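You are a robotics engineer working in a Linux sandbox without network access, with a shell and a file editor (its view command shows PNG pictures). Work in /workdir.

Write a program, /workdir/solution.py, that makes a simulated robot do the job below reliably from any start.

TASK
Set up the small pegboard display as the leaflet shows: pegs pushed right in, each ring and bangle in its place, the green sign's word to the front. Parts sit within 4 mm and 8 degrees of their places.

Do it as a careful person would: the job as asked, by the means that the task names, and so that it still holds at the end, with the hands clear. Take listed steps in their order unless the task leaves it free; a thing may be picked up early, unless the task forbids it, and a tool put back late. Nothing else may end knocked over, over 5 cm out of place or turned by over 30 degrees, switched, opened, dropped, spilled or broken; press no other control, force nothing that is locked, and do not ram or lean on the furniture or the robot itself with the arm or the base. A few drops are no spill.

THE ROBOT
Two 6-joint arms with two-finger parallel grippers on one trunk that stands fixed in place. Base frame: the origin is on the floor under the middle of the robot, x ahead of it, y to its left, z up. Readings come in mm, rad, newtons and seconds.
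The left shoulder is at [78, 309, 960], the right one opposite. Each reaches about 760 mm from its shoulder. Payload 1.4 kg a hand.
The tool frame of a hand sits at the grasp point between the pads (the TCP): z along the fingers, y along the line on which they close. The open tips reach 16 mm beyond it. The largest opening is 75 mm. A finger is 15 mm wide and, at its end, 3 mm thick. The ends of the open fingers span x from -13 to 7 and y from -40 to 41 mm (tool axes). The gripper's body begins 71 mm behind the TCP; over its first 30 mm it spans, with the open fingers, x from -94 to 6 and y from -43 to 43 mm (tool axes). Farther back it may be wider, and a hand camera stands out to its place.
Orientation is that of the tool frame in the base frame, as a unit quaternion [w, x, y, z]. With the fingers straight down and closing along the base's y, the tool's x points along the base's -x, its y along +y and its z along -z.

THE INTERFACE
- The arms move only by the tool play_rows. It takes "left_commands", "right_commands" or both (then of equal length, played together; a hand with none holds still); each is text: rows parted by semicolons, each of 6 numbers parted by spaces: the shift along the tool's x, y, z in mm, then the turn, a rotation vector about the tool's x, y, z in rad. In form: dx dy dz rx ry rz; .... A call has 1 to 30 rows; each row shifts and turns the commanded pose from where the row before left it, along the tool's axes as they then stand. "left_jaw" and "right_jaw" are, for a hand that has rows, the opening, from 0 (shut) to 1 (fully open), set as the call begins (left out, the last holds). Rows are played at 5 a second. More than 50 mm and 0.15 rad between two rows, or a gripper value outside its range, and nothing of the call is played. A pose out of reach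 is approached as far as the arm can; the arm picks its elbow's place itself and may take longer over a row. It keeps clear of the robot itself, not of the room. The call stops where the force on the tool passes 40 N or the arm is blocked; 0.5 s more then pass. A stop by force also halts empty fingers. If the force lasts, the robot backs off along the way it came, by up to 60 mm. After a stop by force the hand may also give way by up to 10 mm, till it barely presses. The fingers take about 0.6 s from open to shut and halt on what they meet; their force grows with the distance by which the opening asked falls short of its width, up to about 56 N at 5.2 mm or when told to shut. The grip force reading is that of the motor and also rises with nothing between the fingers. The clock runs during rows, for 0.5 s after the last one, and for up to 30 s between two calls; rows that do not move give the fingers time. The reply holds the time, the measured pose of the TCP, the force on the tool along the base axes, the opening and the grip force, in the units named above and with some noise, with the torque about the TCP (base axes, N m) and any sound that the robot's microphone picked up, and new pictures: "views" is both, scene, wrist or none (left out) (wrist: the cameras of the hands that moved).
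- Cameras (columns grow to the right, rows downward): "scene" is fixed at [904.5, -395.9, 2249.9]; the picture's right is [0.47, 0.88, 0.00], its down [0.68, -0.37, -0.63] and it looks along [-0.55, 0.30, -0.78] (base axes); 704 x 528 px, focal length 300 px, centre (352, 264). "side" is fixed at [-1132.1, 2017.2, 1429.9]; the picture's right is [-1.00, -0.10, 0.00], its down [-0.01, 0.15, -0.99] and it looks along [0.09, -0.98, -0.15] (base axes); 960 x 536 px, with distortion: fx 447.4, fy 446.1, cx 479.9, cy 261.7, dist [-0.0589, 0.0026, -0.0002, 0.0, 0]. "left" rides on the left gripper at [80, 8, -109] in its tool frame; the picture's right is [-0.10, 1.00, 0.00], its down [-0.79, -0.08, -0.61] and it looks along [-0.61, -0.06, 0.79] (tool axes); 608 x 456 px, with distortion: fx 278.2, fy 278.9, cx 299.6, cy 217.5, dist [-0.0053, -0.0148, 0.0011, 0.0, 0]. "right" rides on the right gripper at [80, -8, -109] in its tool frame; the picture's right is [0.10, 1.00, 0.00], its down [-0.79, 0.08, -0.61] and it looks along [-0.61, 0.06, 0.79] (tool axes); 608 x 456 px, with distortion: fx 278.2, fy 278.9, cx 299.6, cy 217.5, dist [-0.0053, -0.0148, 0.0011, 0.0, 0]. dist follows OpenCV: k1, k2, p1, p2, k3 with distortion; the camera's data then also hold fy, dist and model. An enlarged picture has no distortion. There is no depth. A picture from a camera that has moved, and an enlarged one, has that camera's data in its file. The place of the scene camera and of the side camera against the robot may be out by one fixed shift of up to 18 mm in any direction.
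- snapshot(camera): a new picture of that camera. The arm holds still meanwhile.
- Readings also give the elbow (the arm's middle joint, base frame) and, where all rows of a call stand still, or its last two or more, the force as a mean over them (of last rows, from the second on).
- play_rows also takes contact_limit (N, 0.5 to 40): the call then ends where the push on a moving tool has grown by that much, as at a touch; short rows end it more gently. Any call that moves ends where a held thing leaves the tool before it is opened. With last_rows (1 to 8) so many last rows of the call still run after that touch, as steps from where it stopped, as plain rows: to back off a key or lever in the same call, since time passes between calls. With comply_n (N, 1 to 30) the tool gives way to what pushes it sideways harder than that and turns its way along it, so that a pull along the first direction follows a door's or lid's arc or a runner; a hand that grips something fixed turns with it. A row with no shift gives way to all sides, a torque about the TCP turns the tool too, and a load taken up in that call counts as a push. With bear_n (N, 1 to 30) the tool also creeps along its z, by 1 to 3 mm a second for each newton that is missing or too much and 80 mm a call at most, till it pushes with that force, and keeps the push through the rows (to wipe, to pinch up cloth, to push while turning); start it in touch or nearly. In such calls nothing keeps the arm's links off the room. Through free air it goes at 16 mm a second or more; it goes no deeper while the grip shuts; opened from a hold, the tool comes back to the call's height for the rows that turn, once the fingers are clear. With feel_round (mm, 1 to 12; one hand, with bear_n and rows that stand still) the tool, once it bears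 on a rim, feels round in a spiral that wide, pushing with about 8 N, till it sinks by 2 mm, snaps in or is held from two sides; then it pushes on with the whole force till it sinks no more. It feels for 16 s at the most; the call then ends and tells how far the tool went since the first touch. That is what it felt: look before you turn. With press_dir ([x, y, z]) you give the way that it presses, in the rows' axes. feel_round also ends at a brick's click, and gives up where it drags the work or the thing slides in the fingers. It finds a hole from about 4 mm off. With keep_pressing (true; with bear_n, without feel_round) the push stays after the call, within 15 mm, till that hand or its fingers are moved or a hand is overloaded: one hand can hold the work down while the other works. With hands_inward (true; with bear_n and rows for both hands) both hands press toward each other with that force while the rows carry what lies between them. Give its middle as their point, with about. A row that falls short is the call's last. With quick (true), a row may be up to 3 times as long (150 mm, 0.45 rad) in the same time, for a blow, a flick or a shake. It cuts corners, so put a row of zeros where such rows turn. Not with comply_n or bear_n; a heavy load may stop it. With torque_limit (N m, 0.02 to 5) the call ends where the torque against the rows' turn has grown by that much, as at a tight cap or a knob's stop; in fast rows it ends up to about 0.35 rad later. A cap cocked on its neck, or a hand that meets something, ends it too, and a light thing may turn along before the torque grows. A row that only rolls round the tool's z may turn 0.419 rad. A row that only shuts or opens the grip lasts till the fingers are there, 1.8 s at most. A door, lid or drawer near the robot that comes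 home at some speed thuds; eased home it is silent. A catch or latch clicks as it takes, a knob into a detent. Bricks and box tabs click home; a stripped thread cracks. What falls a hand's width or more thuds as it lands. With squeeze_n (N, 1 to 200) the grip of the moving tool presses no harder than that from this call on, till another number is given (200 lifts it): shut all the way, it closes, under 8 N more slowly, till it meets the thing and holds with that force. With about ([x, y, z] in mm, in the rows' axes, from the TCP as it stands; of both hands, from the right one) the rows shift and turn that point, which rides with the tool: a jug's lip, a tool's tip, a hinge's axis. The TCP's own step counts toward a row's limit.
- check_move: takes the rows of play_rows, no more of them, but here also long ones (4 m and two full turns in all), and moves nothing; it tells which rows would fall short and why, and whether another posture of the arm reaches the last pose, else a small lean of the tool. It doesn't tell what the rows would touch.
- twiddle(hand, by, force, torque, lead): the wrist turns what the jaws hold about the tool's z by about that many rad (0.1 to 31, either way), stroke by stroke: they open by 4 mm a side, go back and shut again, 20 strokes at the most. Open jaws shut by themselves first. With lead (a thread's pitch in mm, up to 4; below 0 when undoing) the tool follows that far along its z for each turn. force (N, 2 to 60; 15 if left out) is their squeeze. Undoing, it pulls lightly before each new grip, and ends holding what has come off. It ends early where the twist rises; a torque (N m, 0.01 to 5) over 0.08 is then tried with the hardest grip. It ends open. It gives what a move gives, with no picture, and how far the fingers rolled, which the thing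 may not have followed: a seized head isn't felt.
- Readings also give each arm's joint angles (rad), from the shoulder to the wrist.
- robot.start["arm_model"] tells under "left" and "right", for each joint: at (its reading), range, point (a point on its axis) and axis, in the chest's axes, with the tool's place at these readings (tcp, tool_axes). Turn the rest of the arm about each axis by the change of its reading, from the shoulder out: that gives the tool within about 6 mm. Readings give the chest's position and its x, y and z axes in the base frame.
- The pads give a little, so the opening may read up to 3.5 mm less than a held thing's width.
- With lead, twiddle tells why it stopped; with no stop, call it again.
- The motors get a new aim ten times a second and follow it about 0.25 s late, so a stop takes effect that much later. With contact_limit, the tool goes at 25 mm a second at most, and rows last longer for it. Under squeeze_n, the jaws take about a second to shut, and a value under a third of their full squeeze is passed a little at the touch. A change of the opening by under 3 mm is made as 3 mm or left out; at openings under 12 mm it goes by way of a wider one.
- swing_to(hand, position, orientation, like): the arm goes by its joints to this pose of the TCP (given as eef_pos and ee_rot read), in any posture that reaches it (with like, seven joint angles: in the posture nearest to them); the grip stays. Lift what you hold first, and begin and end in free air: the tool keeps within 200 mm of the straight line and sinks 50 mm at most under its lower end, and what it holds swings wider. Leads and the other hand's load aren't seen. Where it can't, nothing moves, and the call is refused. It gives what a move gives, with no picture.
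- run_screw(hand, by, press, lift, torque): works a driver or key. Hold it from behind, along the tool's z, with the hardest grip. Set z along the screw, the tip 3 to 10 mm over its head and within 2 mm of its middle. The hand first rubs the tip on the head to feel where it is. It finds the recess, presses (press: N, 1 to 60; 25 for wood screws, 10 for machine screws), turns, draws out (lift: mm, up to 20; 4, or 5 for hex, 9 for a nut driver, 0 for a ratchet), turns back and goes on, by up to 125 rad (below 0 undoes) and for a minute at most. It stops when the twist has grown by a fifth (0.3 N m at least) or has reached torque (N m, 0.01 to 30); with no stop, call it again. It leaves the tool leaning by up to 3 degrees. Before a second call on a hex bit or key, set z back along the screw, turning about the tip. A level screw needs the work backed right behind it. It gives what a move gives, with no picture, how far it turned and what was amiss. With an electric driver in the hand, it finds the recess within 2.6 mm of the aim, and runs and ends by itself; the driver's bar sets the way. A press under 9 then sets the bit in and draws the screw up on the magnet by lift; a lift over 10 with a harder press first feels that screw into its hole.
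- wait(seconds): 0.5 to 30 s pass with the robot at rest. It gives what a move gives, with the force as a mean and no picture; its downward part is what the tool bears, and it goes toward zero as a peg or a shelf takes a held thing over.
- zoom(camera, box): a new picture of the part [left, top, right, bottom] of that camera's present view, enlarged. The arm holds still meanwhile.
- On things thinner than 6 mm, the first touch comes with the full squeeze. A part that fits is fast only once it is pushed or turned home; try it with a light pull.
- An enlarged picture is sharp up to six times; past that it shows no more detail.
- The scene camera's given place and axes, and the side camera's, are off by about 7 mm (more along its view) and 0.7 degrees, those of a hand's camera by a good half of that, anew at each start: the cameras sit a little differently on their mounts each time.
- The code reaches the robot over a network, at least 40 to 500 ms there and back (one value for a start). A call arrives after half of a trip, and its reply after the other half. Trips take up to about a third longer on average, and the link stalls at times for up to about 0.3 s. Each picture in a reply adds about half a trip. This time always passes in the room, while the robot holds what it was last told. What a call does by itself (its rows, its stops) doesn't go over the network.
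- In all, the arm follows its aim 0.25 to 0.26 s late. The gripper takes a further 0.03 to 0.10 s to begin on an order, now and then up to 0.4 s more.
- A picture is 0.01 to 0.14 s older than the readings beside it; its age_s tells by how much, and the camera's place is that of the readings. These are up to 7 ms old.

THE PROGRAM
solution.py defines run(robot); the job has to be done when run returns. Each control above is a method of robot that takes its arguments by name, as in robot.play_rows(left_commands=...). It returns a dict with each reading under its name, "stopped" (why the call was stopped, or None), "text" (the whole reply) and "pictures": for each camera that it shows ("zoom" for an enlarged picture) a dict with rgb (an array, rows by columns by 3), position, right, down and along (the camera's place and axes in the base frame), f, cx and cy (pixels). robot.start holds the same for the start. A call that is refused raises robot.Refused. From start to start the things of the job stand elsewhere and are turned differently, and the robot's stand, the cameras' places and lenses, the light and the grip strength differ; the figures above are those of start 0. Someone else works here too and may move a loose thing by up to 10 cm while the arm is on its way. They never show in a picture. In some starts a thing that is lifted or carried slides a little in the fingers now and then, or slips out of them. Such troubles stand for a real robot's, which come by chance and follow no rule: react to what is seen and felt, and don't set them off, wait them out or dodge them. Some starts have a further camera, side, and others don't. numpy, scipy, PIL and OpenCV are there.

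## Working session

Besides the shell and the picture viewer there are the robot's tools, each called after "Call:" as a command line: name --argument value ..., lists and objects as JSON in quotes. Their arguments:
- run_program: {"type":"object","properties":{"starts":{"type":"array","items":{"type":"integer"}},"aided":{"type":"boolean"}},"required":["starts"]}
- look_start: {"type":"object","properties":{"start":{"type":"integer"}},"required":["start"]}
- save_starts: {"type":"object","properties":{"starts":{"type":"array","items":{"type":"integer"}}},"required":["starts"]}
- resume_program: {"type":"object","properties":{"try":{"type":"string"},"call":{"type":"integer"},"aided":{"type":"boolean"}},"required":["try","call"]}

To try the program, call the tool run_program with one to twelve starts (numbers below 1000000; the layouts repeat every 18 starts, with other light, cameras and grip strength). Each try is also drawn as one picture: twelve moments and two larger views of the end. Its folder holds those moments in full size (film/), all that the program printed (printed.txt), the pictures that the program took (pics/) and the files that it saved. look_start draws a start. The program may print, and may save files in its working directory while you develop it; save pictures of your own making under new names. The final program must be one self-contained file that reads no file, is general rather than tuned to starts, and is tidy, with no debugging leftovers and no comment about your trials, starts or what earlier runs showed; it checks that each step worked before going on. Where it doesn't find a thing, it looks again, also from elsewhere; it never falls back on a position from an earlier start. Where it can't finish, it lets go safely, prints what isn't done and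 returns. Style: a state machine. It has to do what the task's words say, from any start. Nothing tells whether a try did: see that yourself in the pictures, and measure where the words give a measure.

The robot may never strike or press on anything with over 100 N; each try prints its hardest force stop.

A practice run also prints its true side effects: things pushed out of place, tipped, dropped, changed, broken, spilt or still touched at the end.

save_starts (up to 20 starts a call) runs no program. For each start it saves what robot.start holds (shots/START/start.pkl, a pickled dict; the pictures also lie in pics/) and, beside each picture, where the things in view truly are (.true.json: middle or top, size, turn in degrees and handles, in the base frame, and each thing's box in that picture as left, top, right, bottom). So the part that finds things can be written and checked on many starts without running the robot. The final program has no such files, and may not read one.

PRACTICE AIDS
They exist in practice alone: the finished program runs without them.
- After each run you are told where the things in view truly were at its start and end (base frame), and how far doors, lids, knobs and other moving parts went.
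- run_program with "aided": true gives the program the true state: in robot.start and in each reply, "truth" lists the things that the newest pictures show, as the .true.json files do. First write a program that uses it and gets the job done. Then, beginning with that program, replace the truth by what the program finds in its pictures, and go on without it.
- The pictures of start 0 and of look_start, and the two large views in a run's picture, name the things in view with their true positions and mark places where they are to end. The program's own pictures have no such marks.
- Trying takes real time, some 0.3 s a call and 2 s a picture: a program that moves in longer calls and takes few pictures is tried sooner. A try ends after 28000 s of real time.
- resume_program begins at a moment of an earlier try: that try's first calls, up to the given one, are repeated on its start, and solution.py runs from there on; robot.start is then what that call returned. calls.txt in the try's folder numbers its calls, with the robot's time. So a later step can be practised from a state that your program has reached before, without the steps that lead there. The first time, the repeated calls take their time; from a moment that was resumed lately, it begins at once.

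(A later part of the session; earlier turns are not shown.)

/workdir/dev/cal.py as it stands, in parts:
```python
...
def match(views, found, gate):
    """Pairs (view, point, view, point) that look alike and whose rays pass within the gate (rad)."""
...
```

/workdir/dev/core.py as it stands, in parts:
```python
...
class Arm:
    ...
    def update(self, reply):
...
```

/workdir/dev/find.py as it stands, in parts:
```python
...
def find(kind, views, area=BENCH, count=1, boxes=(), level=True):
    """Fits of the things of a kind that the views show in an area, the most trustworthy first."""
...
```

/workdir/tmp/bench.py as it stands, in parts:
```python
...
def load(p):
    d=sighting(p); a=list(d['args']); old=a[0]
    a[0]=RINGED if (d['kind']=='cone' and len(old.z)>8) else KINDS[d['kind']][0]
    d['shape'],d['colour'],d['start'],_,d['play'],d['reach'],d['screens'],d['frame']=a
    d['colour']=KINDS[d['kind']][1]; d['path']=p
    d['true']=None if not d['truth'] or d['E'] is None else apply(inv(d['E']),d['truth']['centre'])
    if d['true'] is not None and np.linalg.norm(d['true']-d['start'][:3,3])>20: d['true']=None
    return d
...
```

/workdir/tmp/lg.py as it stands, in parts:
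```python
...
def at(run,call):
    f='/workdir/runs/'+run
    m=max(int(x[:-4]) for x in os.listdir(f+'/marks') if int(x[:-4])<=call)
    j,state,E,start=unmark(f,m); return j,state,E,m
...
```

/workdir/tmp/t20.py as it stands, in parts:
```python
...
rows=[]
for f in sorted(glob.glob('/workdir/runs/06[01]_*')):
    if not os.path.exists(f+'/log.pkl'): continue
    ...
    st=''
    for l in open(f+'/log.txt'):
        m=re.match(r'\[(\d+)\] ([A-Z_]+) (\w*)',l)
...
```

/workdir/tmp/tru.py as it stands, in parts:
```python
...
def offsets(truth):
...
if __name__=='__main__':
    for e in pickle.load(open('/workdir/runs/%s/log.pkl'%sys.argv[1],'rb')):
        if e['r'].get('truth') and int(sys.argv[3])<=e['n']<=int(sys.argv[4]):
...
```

```bash
cd /workdir/tmp; export OMP_NUM_THREADS=1 OPENBLAS_NUM_THREADS=1; cat > t21.py <<'EOT'
"bangles: truth offset (board frame) at last held look, first released look, end; and own measure"
from tru import *
import glob,re,os
for f in sorted(glob.glob('/workdir/runs/06[01]_*')):
    if not os.path.exists(f+'/log.pkl'): continue
    log=pickle.load(open(f+'/log.pkl','rb')); L=open(f+'/log.txt').read().split('\n')
    for i,l in enumerate(L):
        m=re.match(r'\[(\d+)\] CHECK (orange|teal|pink|purple)',l)
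        if not m: continue
        n=int(m[1]); k=list(BANGLE_HOLES).index(m[2])
        mis=next((x for x in L[i:] if 'misfit' in x),'')
        by=next(x for x in L[i::-1] if ' by ' in x).split()[-2:]
        sets=[x.split()[2] for x in L[max(i-3,0):i] if 'settle' in x]
        def off(es):
            for e in es:
                o=[d for nm,kk,d in offsets(e['r'].get('truth') or []) if 'bangle' in nm and kk==k]
                if o: return o[0]
        print(f[-2:],m[2][:4],by[0][0]+by[1],sets,'held',off(log[n-1:n-30:-1]),'after',off(log[n:n+4]),mis[mis.find('misfit')+7:])
EOT
python t21.py; grep -h -B3 -A6 "SEARCH peg" ../runs/06[01]*/log.txt | cut -c1-150 | head -50
```

```text
44 oran r6 ['0.65'] held [ 0.8 -3.1 -1.5] after [ 0.8 -3.1 -1.5] 3.7 mm 4.5 deg [-0.06 -3.41 -1.45]
44 oran r6 ['0.54'] held [ 1.1 -2.1 -1.5] after [ 1.1 -2.1 -1.5] 3.1 mm 3.6 deg [ 1.64 -2.41 -1.18]
44 oran r6 ['0.36'] held [ 1.3 -1.1 -1.5] after [ 1.3 -1.1 -1.5] 2.4 mm 3.6 deg [ 1.52 -1.52 -1.06]
44 teal r6 ['0.41'] held [ 0.3  0.1 -1.5] after [ 0.3  0.1 -1.5] 1.2 mm 4.8 deg [-0.44 -0.23 -1.09]
44 pink l3 ['0.68'] held [ 2.7  2.5 -1.5] after [ 2.7  2.5 -1.5] 4.3 mm 1.8 deg [ 1.96  3.79 -0.  ]
44 pink r0 ['0.64'] held [ 3.4  1.3 -1.5] after [ 3.4  1.3 -1.5] 2.0 mm 6.6 deg [ 1.25  1.34 -0.74]
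44 purp r5 ['0.62'] held [ 4.6 -2.1 -1.5] after [ 4.6 -2.1 -1.5] 1.8 mm 4.4 deg [ 0.8  -1.51 -0.58]
45 oran r6 ['0.60'] held [ 2.6 -1.3 -0.5] after [ 2.6 -1.3 -0.5] 1.8 mm 4.1 deg [ 0.77 -1.37 -0.93]
45 teal r5 ['0.22'] held [ 1.8  0.6 -1.5] after [ 1.8  0.6 -1.5] 0.9 mm 4.6 deg [ 0.03  0.12 -0.89]
45 pink r0 ['0.54'] held [ 4.4 -0.3 -1.5] after [ 4.4 -0.3 -1.5] 2.2 mm 5.7 deg [ 2.03 -0.82 -0.5 ]
50 oran r7 ['0.67'] held [ 3.2 -0.7 -1.5] after [ 3.2 -0.7 -1.5] 3.1 mm 2.2 deg [ 2.34 -1.62 -1.31]
50 oran r6 ['0.56'] held [ 0.7 -2.  -1.5] after [ 0.7 -2.  -1.5] 3.3 mm 2.1 deg [ 0.22 -3.06 -1.2 ]
50 oran r6 ['0.59'] held [ 1.9  0.8 -1.5] after [ 1.9  0.8 -1.5] 1.2 mm 1.6 deg [-0.11  0.22 -1.13]
50 teal r7 ['0.48'] held [ 2.3  1.3 -1.5] after [ 2.3  1.3 -1.5] 1.5 mm 1.8 deg [ 1.38 -0.58 -0.06]
50 pink l2 ['0.67'] held None after None 4.1 mm 1.6 deg [ 1.78  3.6  -0.53]
50 pink l3 ['0.62'] held None after None 1.7 mm 2.3 deg [1.21 1.13 0.23]
51 oran r6 ['0.62'] held [ 2.8  1.1 -1.5] after [ 2.8  1.1 -1.5] 1.4 mm 3.3 deg [ 0.89  0.6  -0.85]
51 teal r6 ['0.45'] held [ 3.3  1.6 -1.5] after [ 3.3  1.6 -1.5] 1.9 mm 4.2 deg [ 1.34  1.08 -0.8 ]
51 pink l3 ['0.67'] held [ 0.3 -0.3 -1.5] after [ 0.3 -0.3 -1.5] 2.4 mm 2.0 deg [-1.56  1.77  0.15]
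51 purp l4 ['0.43'] held [ 3.1 -1.8 -1.5] after [ 3.1 -1.8 -1.5] 1.7 mm 2.5 deg [ 1.64 -0.39 -0.39]
54 oran r6 ['0.61'] held [ 2.8 -2.4 -1.5] after [ 2.8 -2.4 -1.5] 2.9 mm 2.6 deg [ 0.93 -2.23 -1.57]
54 teal r0 ['0.66'] held [ 4.7  1.7 -1.5] after [ 4.7  1.7 -1.5] 4.2 mm 7.2 deg [ 3.72  1.91 -0.66]
54 teal l3 ['0.61'] held [ 1.5 -0.  -1.5] after [ 1.5 -0.  -1.5] 2.0 mm 2.6 deg [ 0.45  1.65 -1.05]
54 pink r0 ['0.43'] held [ 2.   1.4 -1.5] after [ 2.   1.4 -1.5] 2.7 mm 6.0 deg [ 1.94  1.73 -0.73]
54 purp r0 ['0.41'] held [ 2.4  2.3 -1.5] after [ 2.4  2.3 -1.5] 3.2 mm 6.5 deg [ 1.94  2.35 -0.93]
56 oran l3 ['0.34', '0.42'] held [-1.2  1.6 -1.5] after [-1.2  1.6 -1.5] 2.1 mm 2.0 deg [-0.25  1.95 -0.7 ]
56 teal r0 ['0.58', '0.99'] held [ 0.8  0.2 -1.5] after [ 0.8  0.2 -1.5] 1.5 mm 4.1 deg [ 0.58  1.25 -0.57]
56 pink l3 ['0.56', '1.12'] held None after None 1.4 mm 2.1 deg [ 0.2   1.34 -0.23]
56 purp l3 ['0.51', '0.46'] held [-3.8  1.2 -1.5] after [-3.8  1.2 -1.5] 4.8 mm 3.9 deg [-4.42  1.75 -0.78]
56 purp l3 ['0.65', '0.30'] held [ 0.5  2.4 -1.5] after [ 0.5  2.4 -1.5] 2.5 mm 2.0 deg [-0.68  2.33 -0.58]
57 oran r7 ['0.36', '0.57'] held [-0.3 -0.  -1.5] after [-0.3 -0.  -1.5] 0.8 mm 2.6 deg [ 0.16  0.07 -0.79]
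57 teal r7 ['0.71', '0.59'] held [-0.3 -1.8 -1.5] after [-0.3 -1.8 -1.5] 2.1 mm 2.0 deg [-0.09 -2.01 -0.52]
57 pink r1 ['0.69', '0.32'] held None after None 2.4 mm 2.2 deg [-1.09 -1.74 -1.33]
57 purp r8 ['0.38', '0.43'] held [ 0.5 -0.6 -1.5] after [ 0.5 -0.6 -1.5] 1.1 mm 2.2 deg [-0.11 -0.94 -0.65]
58 oran r5 ['0.86', '0.86'] held [-0.4  1.5 -1.5] after [-0.4  1.5 -1.5] 1.9 mm 1.0 deg [-1.12  1.3  -0.75]
58 teal r0 ['0.49', '0.57'] held [ 0.1  1.5 -1.5] after [ 0.1  1.5 -1.5] 2.6 mm 1.7 deg [ 2.3   1.25 -0.12]
58 pink r0 ['0.42', '0.35'] held None after None 2.7 mm 8.1 deg [-0.71  2.5  -0.9 ]
58 pink r0 ['0.51', '0.66'] held None after None 0.9 mm 8.0 deg [-0.79 -0.11 -0.35]
58 pink r0 ['0.61', '0.88'] held None after None 2.5 mm 7.7 deg [-0.47  2.33 -0.78]
58 pink r0 ['0.35', '0.43'] held None after None 0.8 mm 1.9 deg [ 0.13  0.63 -0.42]
58 purp l4 ['0.45', '1.87'] held [-0.9  3.3 -1.5] after [-0.9  3.3 -1.5] 2.7 mm 2.3 deg [-0.28  2.52 -0.89]
60 oran r6 ['0.41', '0.27'] held [ 0.  -0.8 -1.5] after [ 0.  -0.8 -1.5] 0.6 mm 2.8 deg [ 0.03 -0.26 -0.51]
60 teal r0 ['0.53', '0.68'] held [ 1.1  2.4 -1.5] after [ 1.1  2.4 -1.5] 2.7 mm 3.7 deg [ 1.11  2.43 -0.54]
60 pink l3 ['0.52', '1.02'] held None after None 1.2 mm 2.3 deg [-0.32  1.04 -0.42]
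63 oran l3 ['0.52', '0.59'] held [-0.4  0.  -1.5] after [-0.4  0.  -1.5] 0.7 mm 2.1 deg [-0.42  0.58 -0.07]
63 teal r0 ['0.41', '0.59'] held [-0.3 -0.6 -1.5] after [-0.3 -0.6 -1.5] 1.1 mm 5.0 deg [ 0.71 -0.38 -0.79]
63 pink r0 ['0.52', '0.99'] held None after None 2.5 mm 5.7 deg [ 1.47  2.01 -0.41]
63 purp l3 ['0.59', '0.99'] held [-3.1 -0.1 -1.5] after [-3.1 -0.1 -1.5] 3.2 mm 2.1 deg [-3.12 -0.13 -0.46]
63 purp l3 ['0.64', '0.82'] held [-1.4  1.4 -1.5] after [-1.4  1.4 -1.5] 2.0 mm 2.5 deg [-1.06  1.54 -0.68]
63 pink l3 ['0.63', '0.81'] held None after None 1.1 mm 2.3 deg [-0.14  1.03 -0.45]
[295]   sight board  FAILED sup 0.14/0.21 n 87 d [-1.9 -2.4  0.2] [-0.2  0.2 -0.2] err [ 6.7 -5.1 -0.4]
[295]   TROUBLE the board is not where it was ['place', 'observe']
[295] RECOVER peg 742s
[296] SEARCH peg 743s
[309]   TROUBLE the foot is not where it was ['search']
[309] RECOVER peg 775s
[310] SEARCH peg 777s
[324]   TROUBLE the foot is not where it was ['search']
[324] RECOVER peg 811s
--
[562]   sight peg  FAILED sup 0.25/0.35 n 198 d [-2.9  3.  -0.2] [-0.  -0.   7.4] err [ 1.7 -2.   0.1]
[562]   TROUBLE the peg is not where it was ['pick', 'approach']
[562] RECOVER peg 1114s
[563] SEARCH peg 1115s
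[569] CHOOSE peg 1124s
[569] PICK peg 1124s
[573]   sight peg   sup 0.78/0.88 n 195 d [-0.5  0.6  0.4] [ 0.  -0.1  0. ] err [-0.6  0.5  0.6]
[576]   sight peg   sup 0.77/0.87 n 205 d [ 0.2  0.2 -0.1] [ 0. -0.  0.] err [-0.4  0.7  0.5]
[579]   settle 1.00 in 2
[580]   grip right 8.7
--
[450]   sight peg  FAILED sup 0.32/0.36 n 183 d [1.3 0.8 0. ] [-0.1 -0.3 -0.8] err [-0.2 -5.2 -0. ]
[450]   TROUBLE the peg is not where it was ['pick', 'approach']
[450] RECOVER peg 1020s
[451] SEARCH peg 1021s
[461] CHOOSE peg 1038s
[461] PICK peg 1038s
[466]   sight peg   sup 0.95/0.97 n 184 d [ 1.2  1.5 -0.1] [-0.1 -0.3  0.2] err [1.  1.9 1. ]
[469]   sight peg   sup 0.91/0.95 n 184 d [-0.2 -0.5 -0.1] [ 0.  0. -0.] err [0.9 1.4 0.9]
[471]   settle 0.96 in 1
[472]   grip right 8.8
--
[525]   sight peg  FAILED sup 0.27/0.45 n 181 d [ 0.  -1.1 -0. ] [ 0.   0.1 -0.6] err [ -1.2 -10.6   0.3]
[525]   TROUBLE the peg is not where it was ['pick', 'approach']
[525] RECOVER peg 1157s
[526] SEARCH peg 1158s
[536] CHOOSE peg 1177s
[536] PICK peg 1177s
[541]   sight peg   sup 0.92/0.93 n 185 d [ 1.1  1.2 -0.1] [-0.  -0.1  0.2] err [1.4 1.3 1.6]
[544]   sight peg   sup 0.91/0.94 n 186 d [-0.  -0.2 -0.3] [-0.  -0.1  0. ] err [1.3 1.1 1.2]
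[546]   settle 0.77 in 1
[547]   grip right 8.8
```

```bash
cd /workdir/tmp; export OMP_NUM_THREADS=1 OPENBLAS_NUM_THREADS=1; cat > t22.py <<'EOT'
from lg import *
from tru import offsets
import re
np.set_printoptions(precision=1,suppress=True)
rows=[]
for f in sorted(glob.glob('/workdir/runs/06[01]_*')):
    if not os.path.exists(f+'/log.pkl'): continue
    log=pickle.load(open(f+'/log.pkl','rb')); L=open(f+'/log.txt').read().split('\n')
    for i,l in enumerate(L):
        m=re.match(r'\[(\d+)\] CHECK (orange|teal|pink|purple)',l)
        if not m: continue
        n=int(m[1]); k=list(BANGLE_HOLES).index(m[2])
        mis=next((x for x in L[i:] if 'misfit' in x),''); mis=np.array(mis[mis.rfind('[')+1:-1].split(),float)
        e=next(e for e in log[n-1::-1] if any('jaw' in k for k in e['kw'])); name=[k for k in e['kw'] if 'jaw' in k][0][:-4]
        j,_,E,mk=at(os.path.basename(f),n); a=next(a for a in j.arms if a.name==name); B=j.bench.board.pose
        a.update(log[e['n']-2]['r']); T=inv(B)@a.pose; d=T[:3,3]-j.step.local[:3,3]
        a.update(e['r']); T2=inv(B)@a.pose
        tr=[dd for e2 in log[e['n']-25:e['n']][::-1] for nm,kk,dd in offsets(e2['r'].get('truth') or []) if 'bangle' in nm and kk==k][:1]
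        print(f[-2:],m[2][:4],name[0],'tcp',d,'toolx',T[:3,0],'moved',T2[:3,3]-T[:3,3],'mis',mis,tr)
        rows.append((d[1]/34,mis[1]))
r=np.array(rows); A=np.c_[r[:,0],np.ones(len(r))]; c=np.linalg.lstsq(A,r[:,1],rcond=None)[0]; print(c,(r[:,1]-A@c).std(),r[:,1].std())
EOT
python t22.py | tail -32
```

```text
51 purp l tcp [-14.1  22.2 -23.1] toolx [0.7 0.7 0.3] moved [-0.2 -0.4 -0.1] mis [ 1.6 -0.4 -0.4] [array([ 3.1, -1.8, -1.5])]
54 oran r tcp [-10.1  27.1 -17.1] toolx [ 0.  -0.5 -0.9] moved [0.2 0.2 0. ] mis [ 0.9 -2.2 -1.6] [array([ 2.8, -2.4, -1.5])]
54 teal r tcp [ -8.4 -28.5 -13.7] toolx [-0.2  0.5 -0.9] moved [ 0.2 -0.1  0.3] mis [ 3.7  1.9 -0.7] [array([ 4.7,  1.7, -1.5])]
54 teal l tcp [-13.4  -4.2 -32.4] toolx [ 0.5  0.8 -0.2] moved [-0.4 -0.5  0. ] mis [ 0.5  1.6 -1.1] [array([ 1.5, -0. , -1.5])]
54 pink r tcp [ -9.7 -23.5 -21.3] toolx [-0.2  0.7 -0.7] moved [0.1 0.4 0.4] mis [ 1.9  1.7 -0.7] [array([ 2. ,  1.4, -1.5])]
54 purp r tcp [-12.  -33.7  -0.1] toolx [-0.2 -0.  -1. ] moved [-0.  -0.1  0.1] mis [ 1.9  2.4 -0.9] [array([ 2.4,  2.3, -1.5])]
56 oran l tcp [-10.5  21.  -26.1] toolx [0.5 0.8 0.5] moved [ 0.2 -0.2  0.6] mis [-0.2  1.9 -0.7] [array([-1.2,  1.6, -1.5])]
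56 teal r tcp [-11.7 -27.8 -19. ] toolx [-0.2  0.5 -0.9] moved [-0.   0.5  0.2] mis [ 0.6  1.2 -0.6] [array([ 0.8,  0.2, -1.5])]
56 pink l tcp [ -8.3  21.  -26.5] toolx [0.5 0.8 0.5] moved [-0.6 -0.5  0.2] mis [ 0.2  1.3 -0.2] []
56 purp l tcp [-11.4  21.5 -25.8] toolx [0.5 0.8 0.5] moved [ 0.1  0.1 -0.1] mis [-4.4  1.8 -0.8] [array([ 0.9, -0.8, -1.5])]
56 purp l tcp [-11.4  21.  -26.7] toolx [0.4 0.8 0.5] moved [ 0.   0.  -0.1] mis [-0.7  2.3 -0.6] [array([ 0.3,  1.4, -1.5])]
57 oran r tcp [-10.2  12.4 -31. ] toolx [ 0.3 -0.8 -0.5] moved [-0.   0.1  0. ] mis [ 0.2  0.1 -0.8] [array([ 0.3,  0.8, -1.5])]
57 teal r tcp [-10.5 -12.2 -30.2] toolx [ 0.2 -0.9  0.3] moved [0.2 0.  0.2] mis [-0.1 -2.  -0.5] [array([-0.3, -1.8, -1.5])]
57 pink r tcp [-10.8 -21.2 -26.2] toolx [ 0.   0.7 -0.7] moved [ 0.   0.7 -0.2] mis [-1.1 -1.7 -1.3] []
57 purp r tcp [-11.3  -6.7 -32.1] toolx [ 0.5 -0.9  0. ] moved [0.  0.2 0.1] mis [-0.1 -0.9 -0.7] [array([ 0.5, -0.6, -1.5])]
58 oran r tcp [-10.2  21.9 -25.4] toolx [-0.1 -0.7 -0.7] moved [-0.   0.1 -0. ] mis [-1.1  1.3 -0.8] [array([-0.4,  1.5, -1.5])]
58 teal r tcp [-10.1 -27.  -19.1] toolx [-0.2  0.5 -0.9] moved [0.  0.1 0. ] mis [ 2.3  1.2 -0.1] [array([ 0.1,  1.5, -1.5])]
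58 pink r tcp [-10.8 -23.3 -25. ] toolx [-0.2  0.7 -0.7] moved [ 0.1 -0.1 -0.2] mis [-0.7  2.5 -0.9] []
58 pink r tcp [-12.8 -28.  -18.9] toolx [-0.1  0.5 -0.9] moved [-0.   0.  -0.1] mis [-0.8 -0.1 -0.3] []
58 pink r tcp [-13.6 -27.  -17.6] toolx [-0.2  0.5 -0.9] moved [ 0.  -0.1 -0. ] mis [-0.5  2.3 -0.8] []
58 pink r tcp [-11.6 -27.7 -19.4] toolx [-0.1  0.5 -0.9] moved [0.1 0.  0. ] mis [ 0.1  0.6 -0.4] []
58 purp l tcp [ -9.   29.6 -18.6] toolx [0.7 0.5 0.5] moved [ 0.1 -0.1 -0.2] mis [-0.3  2.5 -0.9] [array([-0.9,  3.3, -1.5])]
60 oran r tcp [-11.6  20.8 -24.5] toolx [ 0.  -0.7 -0.7] moved [-0.4  0.4 -0.3] mis [ 0.  -0.3 -0.5] [array([ 0. , -0.8, -1.5])]
60 teal r tcp [-10.  -31.2 -11.6] toolx [-0.2  0.2 -1. ] moved [ 0.2 -0.4 -0.1] mis [ 1.1  2.4 -0.5] [array([ 1.1,  2.4, -1.5])]
60 pink l tcp [-11.5  20.8 -25.2] toolx [0.5 0.8 0.4] moved [ 0.2  0.  -0.2] mis [-0.3  1.  -0.4] []
63 oran l tcp [ -8.8  20.8 -26.6] toolx [0.5 0.8 0.5] moved [ 0.1 -0.1  0. ] mis [-0.4  0.6 -0.1] [array([-0.4,  0. , -1.5])]
63 teal r tcp [-10.5 -30.  -12.7] toolx [-0.2  0.2 -1. ] moved [0.  0.  0.5] mis [ 0.7 -0.4 -0.8] [array([-0.3, -0.6, -1.5])]
63 pink r tcp [ -9.6 -27.8 -19.1] toolx [-0.2  0.5 -0.9] moved [0.1 0.4 0.2] mis [ 1.5  2.  -0.4] []
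63 purp l tcp [-12.5  20.8 -25.1] toolx [0.5 0.8 0.4] moved [ 0.6  0.3 -0. ] mis [-3.1 -0.1 -0.5] [array([-2.1, -0.5, -1.5])]
63 purp l tcp [-13.2  26.7 -18.6] toolx [0.4 0.6 0.6] moved [ 0.1  0.2 -0.4] mis [-1.1  1.5 -0.7] [array([-1.4,  1.4, -1.5])]
63 pink l tcp [-11.8  21.3 -25.8] toolx [0.4 0.8 0.5] moved [0.1 0.1 0.3] mis [-0.1  1.  -0.5] []
[-0.5  0.5] 1.641291233131908 1.6761841903561792
```

```bash
cd /workdir/tmp; export OMP_NUM_THREADS=1 OPENBLAS_NUM_THREADS=1; grep -A12 "PLACE teal" ../runs/061_start60/log.txt | cut -c1-150; grep -A12 "PLACE purple" ../runs/061_start58/log.txt | cut -c1-150; grep -A12 "PLACE orange" ../runs/061_start56/log.txt | cut -c1-150
```

```text
[1156] PLACE teal 2130s
[1159]   sight board   sup 0.87/0.89 n 191 d [ 0.7 -0.6  0.5] [-0.1  0.   0.1] err [-0.1  1.  -0.5]
[1159]   sight teal held  sup 0.61/0.90 n 137 d [ 0.2 -0.2  0.1] [-0.8  0.4 -0.1] err [-1.   1.5 -0.2]
[1162]   sight board   sup 0.83/0.87 n 104 d [ 0.6 -0.6  0. ] [-0.1 -0.1  0.1] err [ 0.5  0.3 -0.5]
[1162]   sight teal held  sup 0.64/0.94 n 128 d [-0.1  0.1  0.2] [ 0.1 -0.2 -0. ] err [-0.3  0.9  0.1]
[1169]   settle 0.53 in 6
[1170]   settle 0.68 in 1
[1174] CHECK teal 2160s
[1176]   sight board   sup 0.82/0.94 n 190 d [-1.2  1.2  0.3] [-0.   0.   0.1] err [-0.7  1.5 -0.2]
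[1176]   sight teal   sup 0.60/0.82 n 234 d [ 0.5  2.6 -0.5] [ 0.5 -2.7 -2.5] err [-1.1  1.5  0.5]
[1176]   misfit 2.7 mm 3.7 deg [ 1.11  2.43 -0.54]
[1176] CHOOSE teal 2162s
[1176] PICK pink 2162s
[1252] PLACE purple 2094s
[1255]   sight purple held  sup 0.74/0.76 n 145 d [ 0.1  0.2 -0.2] [-0.7  0.4 -0.1] err [1.7 0.6 1.4]
[1258]   sight purple held  sup 0.74/0.75 n 145 d [ 0.2 -0.1 -0.3] [-0.8  0.7 -0.1] err [1.2 0.4 1.1]
[1260]   settle 1.40 in 2
[1262]   sight purple held  sup 0.72/0.69 n 144 d [ 0.2 -0.  -0.2] [-0.1  0.1 -0. ] err [0.9 1.2 0.9]
[1265]   settle 0.32 in 2
[1268]   settle 1.48 in 3
[1274]   sight purple   sup 0.72/0.75 n 205 d [-0.2  0.3 -0.9] [-0.3  0.6  0.5] err [0.4 1.2 1.3]
[1274] CHOOSE purple 2120s
[1274] PICK purple 2120s
[1279]   sight purple   sup 0.88/0.89 n 223 d [-1.1 -2.1 -1.2] [-0.  -0.7  0.2] err [-0.8 -0.9  0.1]
[1282]   sight purple   sup 0.72/0.85 n 211 d [-0.3  0.1  0.1] [-0.1 -0.2  0.2] err [-1.  -0.8  0.2]
[1290]   settle 0.58 in 7
--
[1295] PLACE purple 2142s
[1298]   sight board   sup 0.78/0.91 n 55 d [0.1 0.3 0.5] [ 0.1 -0.3 -0. ] err [ 1.2  0.2 -0.4]
[1298]   sight purple held  sup 0.78/0.90 n 145 d [ 0.2 -0.2 -0.3] [ 0.  -0.  -0.1] err [0.8 0.1 1.2]
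[1301]   sight board   sup 0.50/1.00 n 24 d [-0.2  0.3  0.6] [-0.   0.1  0.2] err [1.  0.5 0.2]
[1301]   sight purple held  sup 0.67/0.86 n 108 d [-0.6 -0.6  1.2] [1.2 0.1 0.2] err [ 1.8 -0.  -1. ]
[1305]   settle 1.07 in 4
[1307]   sight board   sup 0.62/1.00 n 24 d [-0.4 -0.3 -0. ] [-0. -0.  0.] err [0.6 0.2 0.1]
[1307]   sight purple held  sup 0.61/0.86 n 121 d [-0.6 -0.9  1.1] [1.3 0.  0.1] err [ 1.1  0.4 -0.5]
[1312]   settle 0.45 in 4
[1315]   settle 1.87 in 3
[1319] CHECK purple 2172s
[1321]   sight board   sup 0.63/0.90 n 52 d [-1.5 -1.4 -0. ] [ 0.  -0.  -0.1] err [-0.9 -1.2  0.1]
[1321]   sight purple   sup 0.65/0.95 n 184 d [-1.3  2.2 -0.9] [ 0.8 -1.8 -1.2] err [-0.2 -1.6  0.5]
[992] PLACE orange 1825s
[995]   sight board   sup 0.91/0.96 n 288 d [ 0.4 -2.3 -0.7] [-0.2 -0.1 -0.2] err [-0.1 -1.1 -0.9]
[995]   sight orange held  sup 0.80/0.84 n 159 d [-0.  -0.1 -0.1] [-0.2 -0.1  0. ] err [ 0.1 -0.5  0.2]
[998]   sight board   sup 0.84/0.92 n 210 d [0.3 0.4 0.2] [-0.   0.1  0.1] err [ 0.1 -0.8 -0.7]
[998]   sight orange held  sup 0.74/0.89 n 142 d [ 0.  -0.1 -0.2] [-0.  -0.1 -0. ] err [-0.3  0.4  0.1]
[1003]   settle 0.34 in 4
[1004]   settle 0.42 in 1
[1008] CHECK orange 1851s
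[1010]   sight board   sup 0.87/0.96 n 319 d [-0.6 -1.1 -0.2] [ 0.1  0.  -0.1] err [ 0.5 -1.8 -0.9]
[1010]   sight orange   sup 0.91/0.94 n 168 d [-0.7  1.8 -0.7] [ 0.4 -1.9 -0.4] err [ 0.6 -1.6 -0.5]
[1010]   misfit 2.1 mm 2.0 deg [-0.25  1.95 -0.7 ]
[1010] CHOOSE orange 1853s
[1010] PICK teal 1853s
```

```bash
cd /workdir; ls; ls dev tmp; wc -l dev/*.py
```

```text
dev
pics
runs
shots
solution.py
start0
tmp
dev:
__pycache__
act.py
cal.py
core.py
dbg.py
find.py
job.py
plan.py
rec.py
see.py
tmplook.py
tmpsurvey.py
tmpx.py

tmp:
__pycache__
a.png
a.txt
al0.pkl
al1.pkl
al10.pkl
al11.pkl
al12.pkl
al13.pkl
al14.pkl
al15.pkl
al16.pkl
al17.pkl
al2.pkl
al3.pkl
al4.pkl
al5.pkl
al6.pkl
al7.pkl
al8.pkl
al9.pkl
b.txt
b1.py
b5.py
b6.py
b7.py
bench.py
build.py
built.py
c1.txt
c2.txt
c3.txt
c4.txt
cal1.py
cal2.py
cl.py
cmds.pkl
col.pkl
col.py
col2.py
d1.txt
d2.txt
design.py
det1.py
det2.py
dev_bak_0529
dg.py
diag1.py
diag2.py
diag3.py
diag4.py
diag5.py
diag_free.pkl
diag_tracks.pkl
draw.py
dry.py
dry10.pkl
dry11.pkl
dry12.pkl
dry13.pkl
dry14.pkl
dry16.pkl
dry17.pkl
dry2.pkl
dry3.pkl
dry8.pkl
dry9.pkl
dryA.txt
dryB.txt
dryC.txt
e1.py
ed.py
exp_board.py
exp_insert.py
exp_peg.py
f.py
fk.py
fm.py
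fp.py
fr.py
full.sh
kp.py
kp2.py
ld.py
lg.py
list.py
m.jpg
m.png
m2.png
mk.py
mon.sh
mon.txt
mont.py
o
o1.txt
o17.png
o2.txt
o9.png
o_011_start0.png
o_011_start10.png
o_014_start8.png
o_022_start11.png
ortho.py
ov.py
ov2.py
ow.py
prof.py
pv.py
reach1.py
rect.py
res.sh
rf.py
rk.py
sag.py
sg.py
show.sh
slab.py
t1.py
t10.py
t11.py
t12.py
t13.py
t14.py
t2.py
t20.py
t21.py
t22.py
t3.py
t4.py
t5.py
t6.py
t7.py
t8.py
t9.py
tr.py
tru.py
us.py
vote.py
w0.pkl
w1.pkl
w10.pkl
w11.pkl
w12.pkl
w13.pkl
w14.pkl
w15.pkl
w16.pkl
w17.pkl
w2.pkl
w3.pkl
w4.pkl
w5.pkl
w6.pkl
w7.pkl
w8.pkl
w9.pkl
wd.py
why.py
   338 dev/act.py
   223 dev/cal.py
   599 dev/core.py
   122 dev/dbg.py
   190 dev/find.py
   614 dev/job.py
   655 dev/plan.py
    25 dev/rec.py
   253 dev/see.py
    39 dev/tmplook.py
    17 dev/tmpsurvey.py
    38 dev/tmpx.py
  3113 total
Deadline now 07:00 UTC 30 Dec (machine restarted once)
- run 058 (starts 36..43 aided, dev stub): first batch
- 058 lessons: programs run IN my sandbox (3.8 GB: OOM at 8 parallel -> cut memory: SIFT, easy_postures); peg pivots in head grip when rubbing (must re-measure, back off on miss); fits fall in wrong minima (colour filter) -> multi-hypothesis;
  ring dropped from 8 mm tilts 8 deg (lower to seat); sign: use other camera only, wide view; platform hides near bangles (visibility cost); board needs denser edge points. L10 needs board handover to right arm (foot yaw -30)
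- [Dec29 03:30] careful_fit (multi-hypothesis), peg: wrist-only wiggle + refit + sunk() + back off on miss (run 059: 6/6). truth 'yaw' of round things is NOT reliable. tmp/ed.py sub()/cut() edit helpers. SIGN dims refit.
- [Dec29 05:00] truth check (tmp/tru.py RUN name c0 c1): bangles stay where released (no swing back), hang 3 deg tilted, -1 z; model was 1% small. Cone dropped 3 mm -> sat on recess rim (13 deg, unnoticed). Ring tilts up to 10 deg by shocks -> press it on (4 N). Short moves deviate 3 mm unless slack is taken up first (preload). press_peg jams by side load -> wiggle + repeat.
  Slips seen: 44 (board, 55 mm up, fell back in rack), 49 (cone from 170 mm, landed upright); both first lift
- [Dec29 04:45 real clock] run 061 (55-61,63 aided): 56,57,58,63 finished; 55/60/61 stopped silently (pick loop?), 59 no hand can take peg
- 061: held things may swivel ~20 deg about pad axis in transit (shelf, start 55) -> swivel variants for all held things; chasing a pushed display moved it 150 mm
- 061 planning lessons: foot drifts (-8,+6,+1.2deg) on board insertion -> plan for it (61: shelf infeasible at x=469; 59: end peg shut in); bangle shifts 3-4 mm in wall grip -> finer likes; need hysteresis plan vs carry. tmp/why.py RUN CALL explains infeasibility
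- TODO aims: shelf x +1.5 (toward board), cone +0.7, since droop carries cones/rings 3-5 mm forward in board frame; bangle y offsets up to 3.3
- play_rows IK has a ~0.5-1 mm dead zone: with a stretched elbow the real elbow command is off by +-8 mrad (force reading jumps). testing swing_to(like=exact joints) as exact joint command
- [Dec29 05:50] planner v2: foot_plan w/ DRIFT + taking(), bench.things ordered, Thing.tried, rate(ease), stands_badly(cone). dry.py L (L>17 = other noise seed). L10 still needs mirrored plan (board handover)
```

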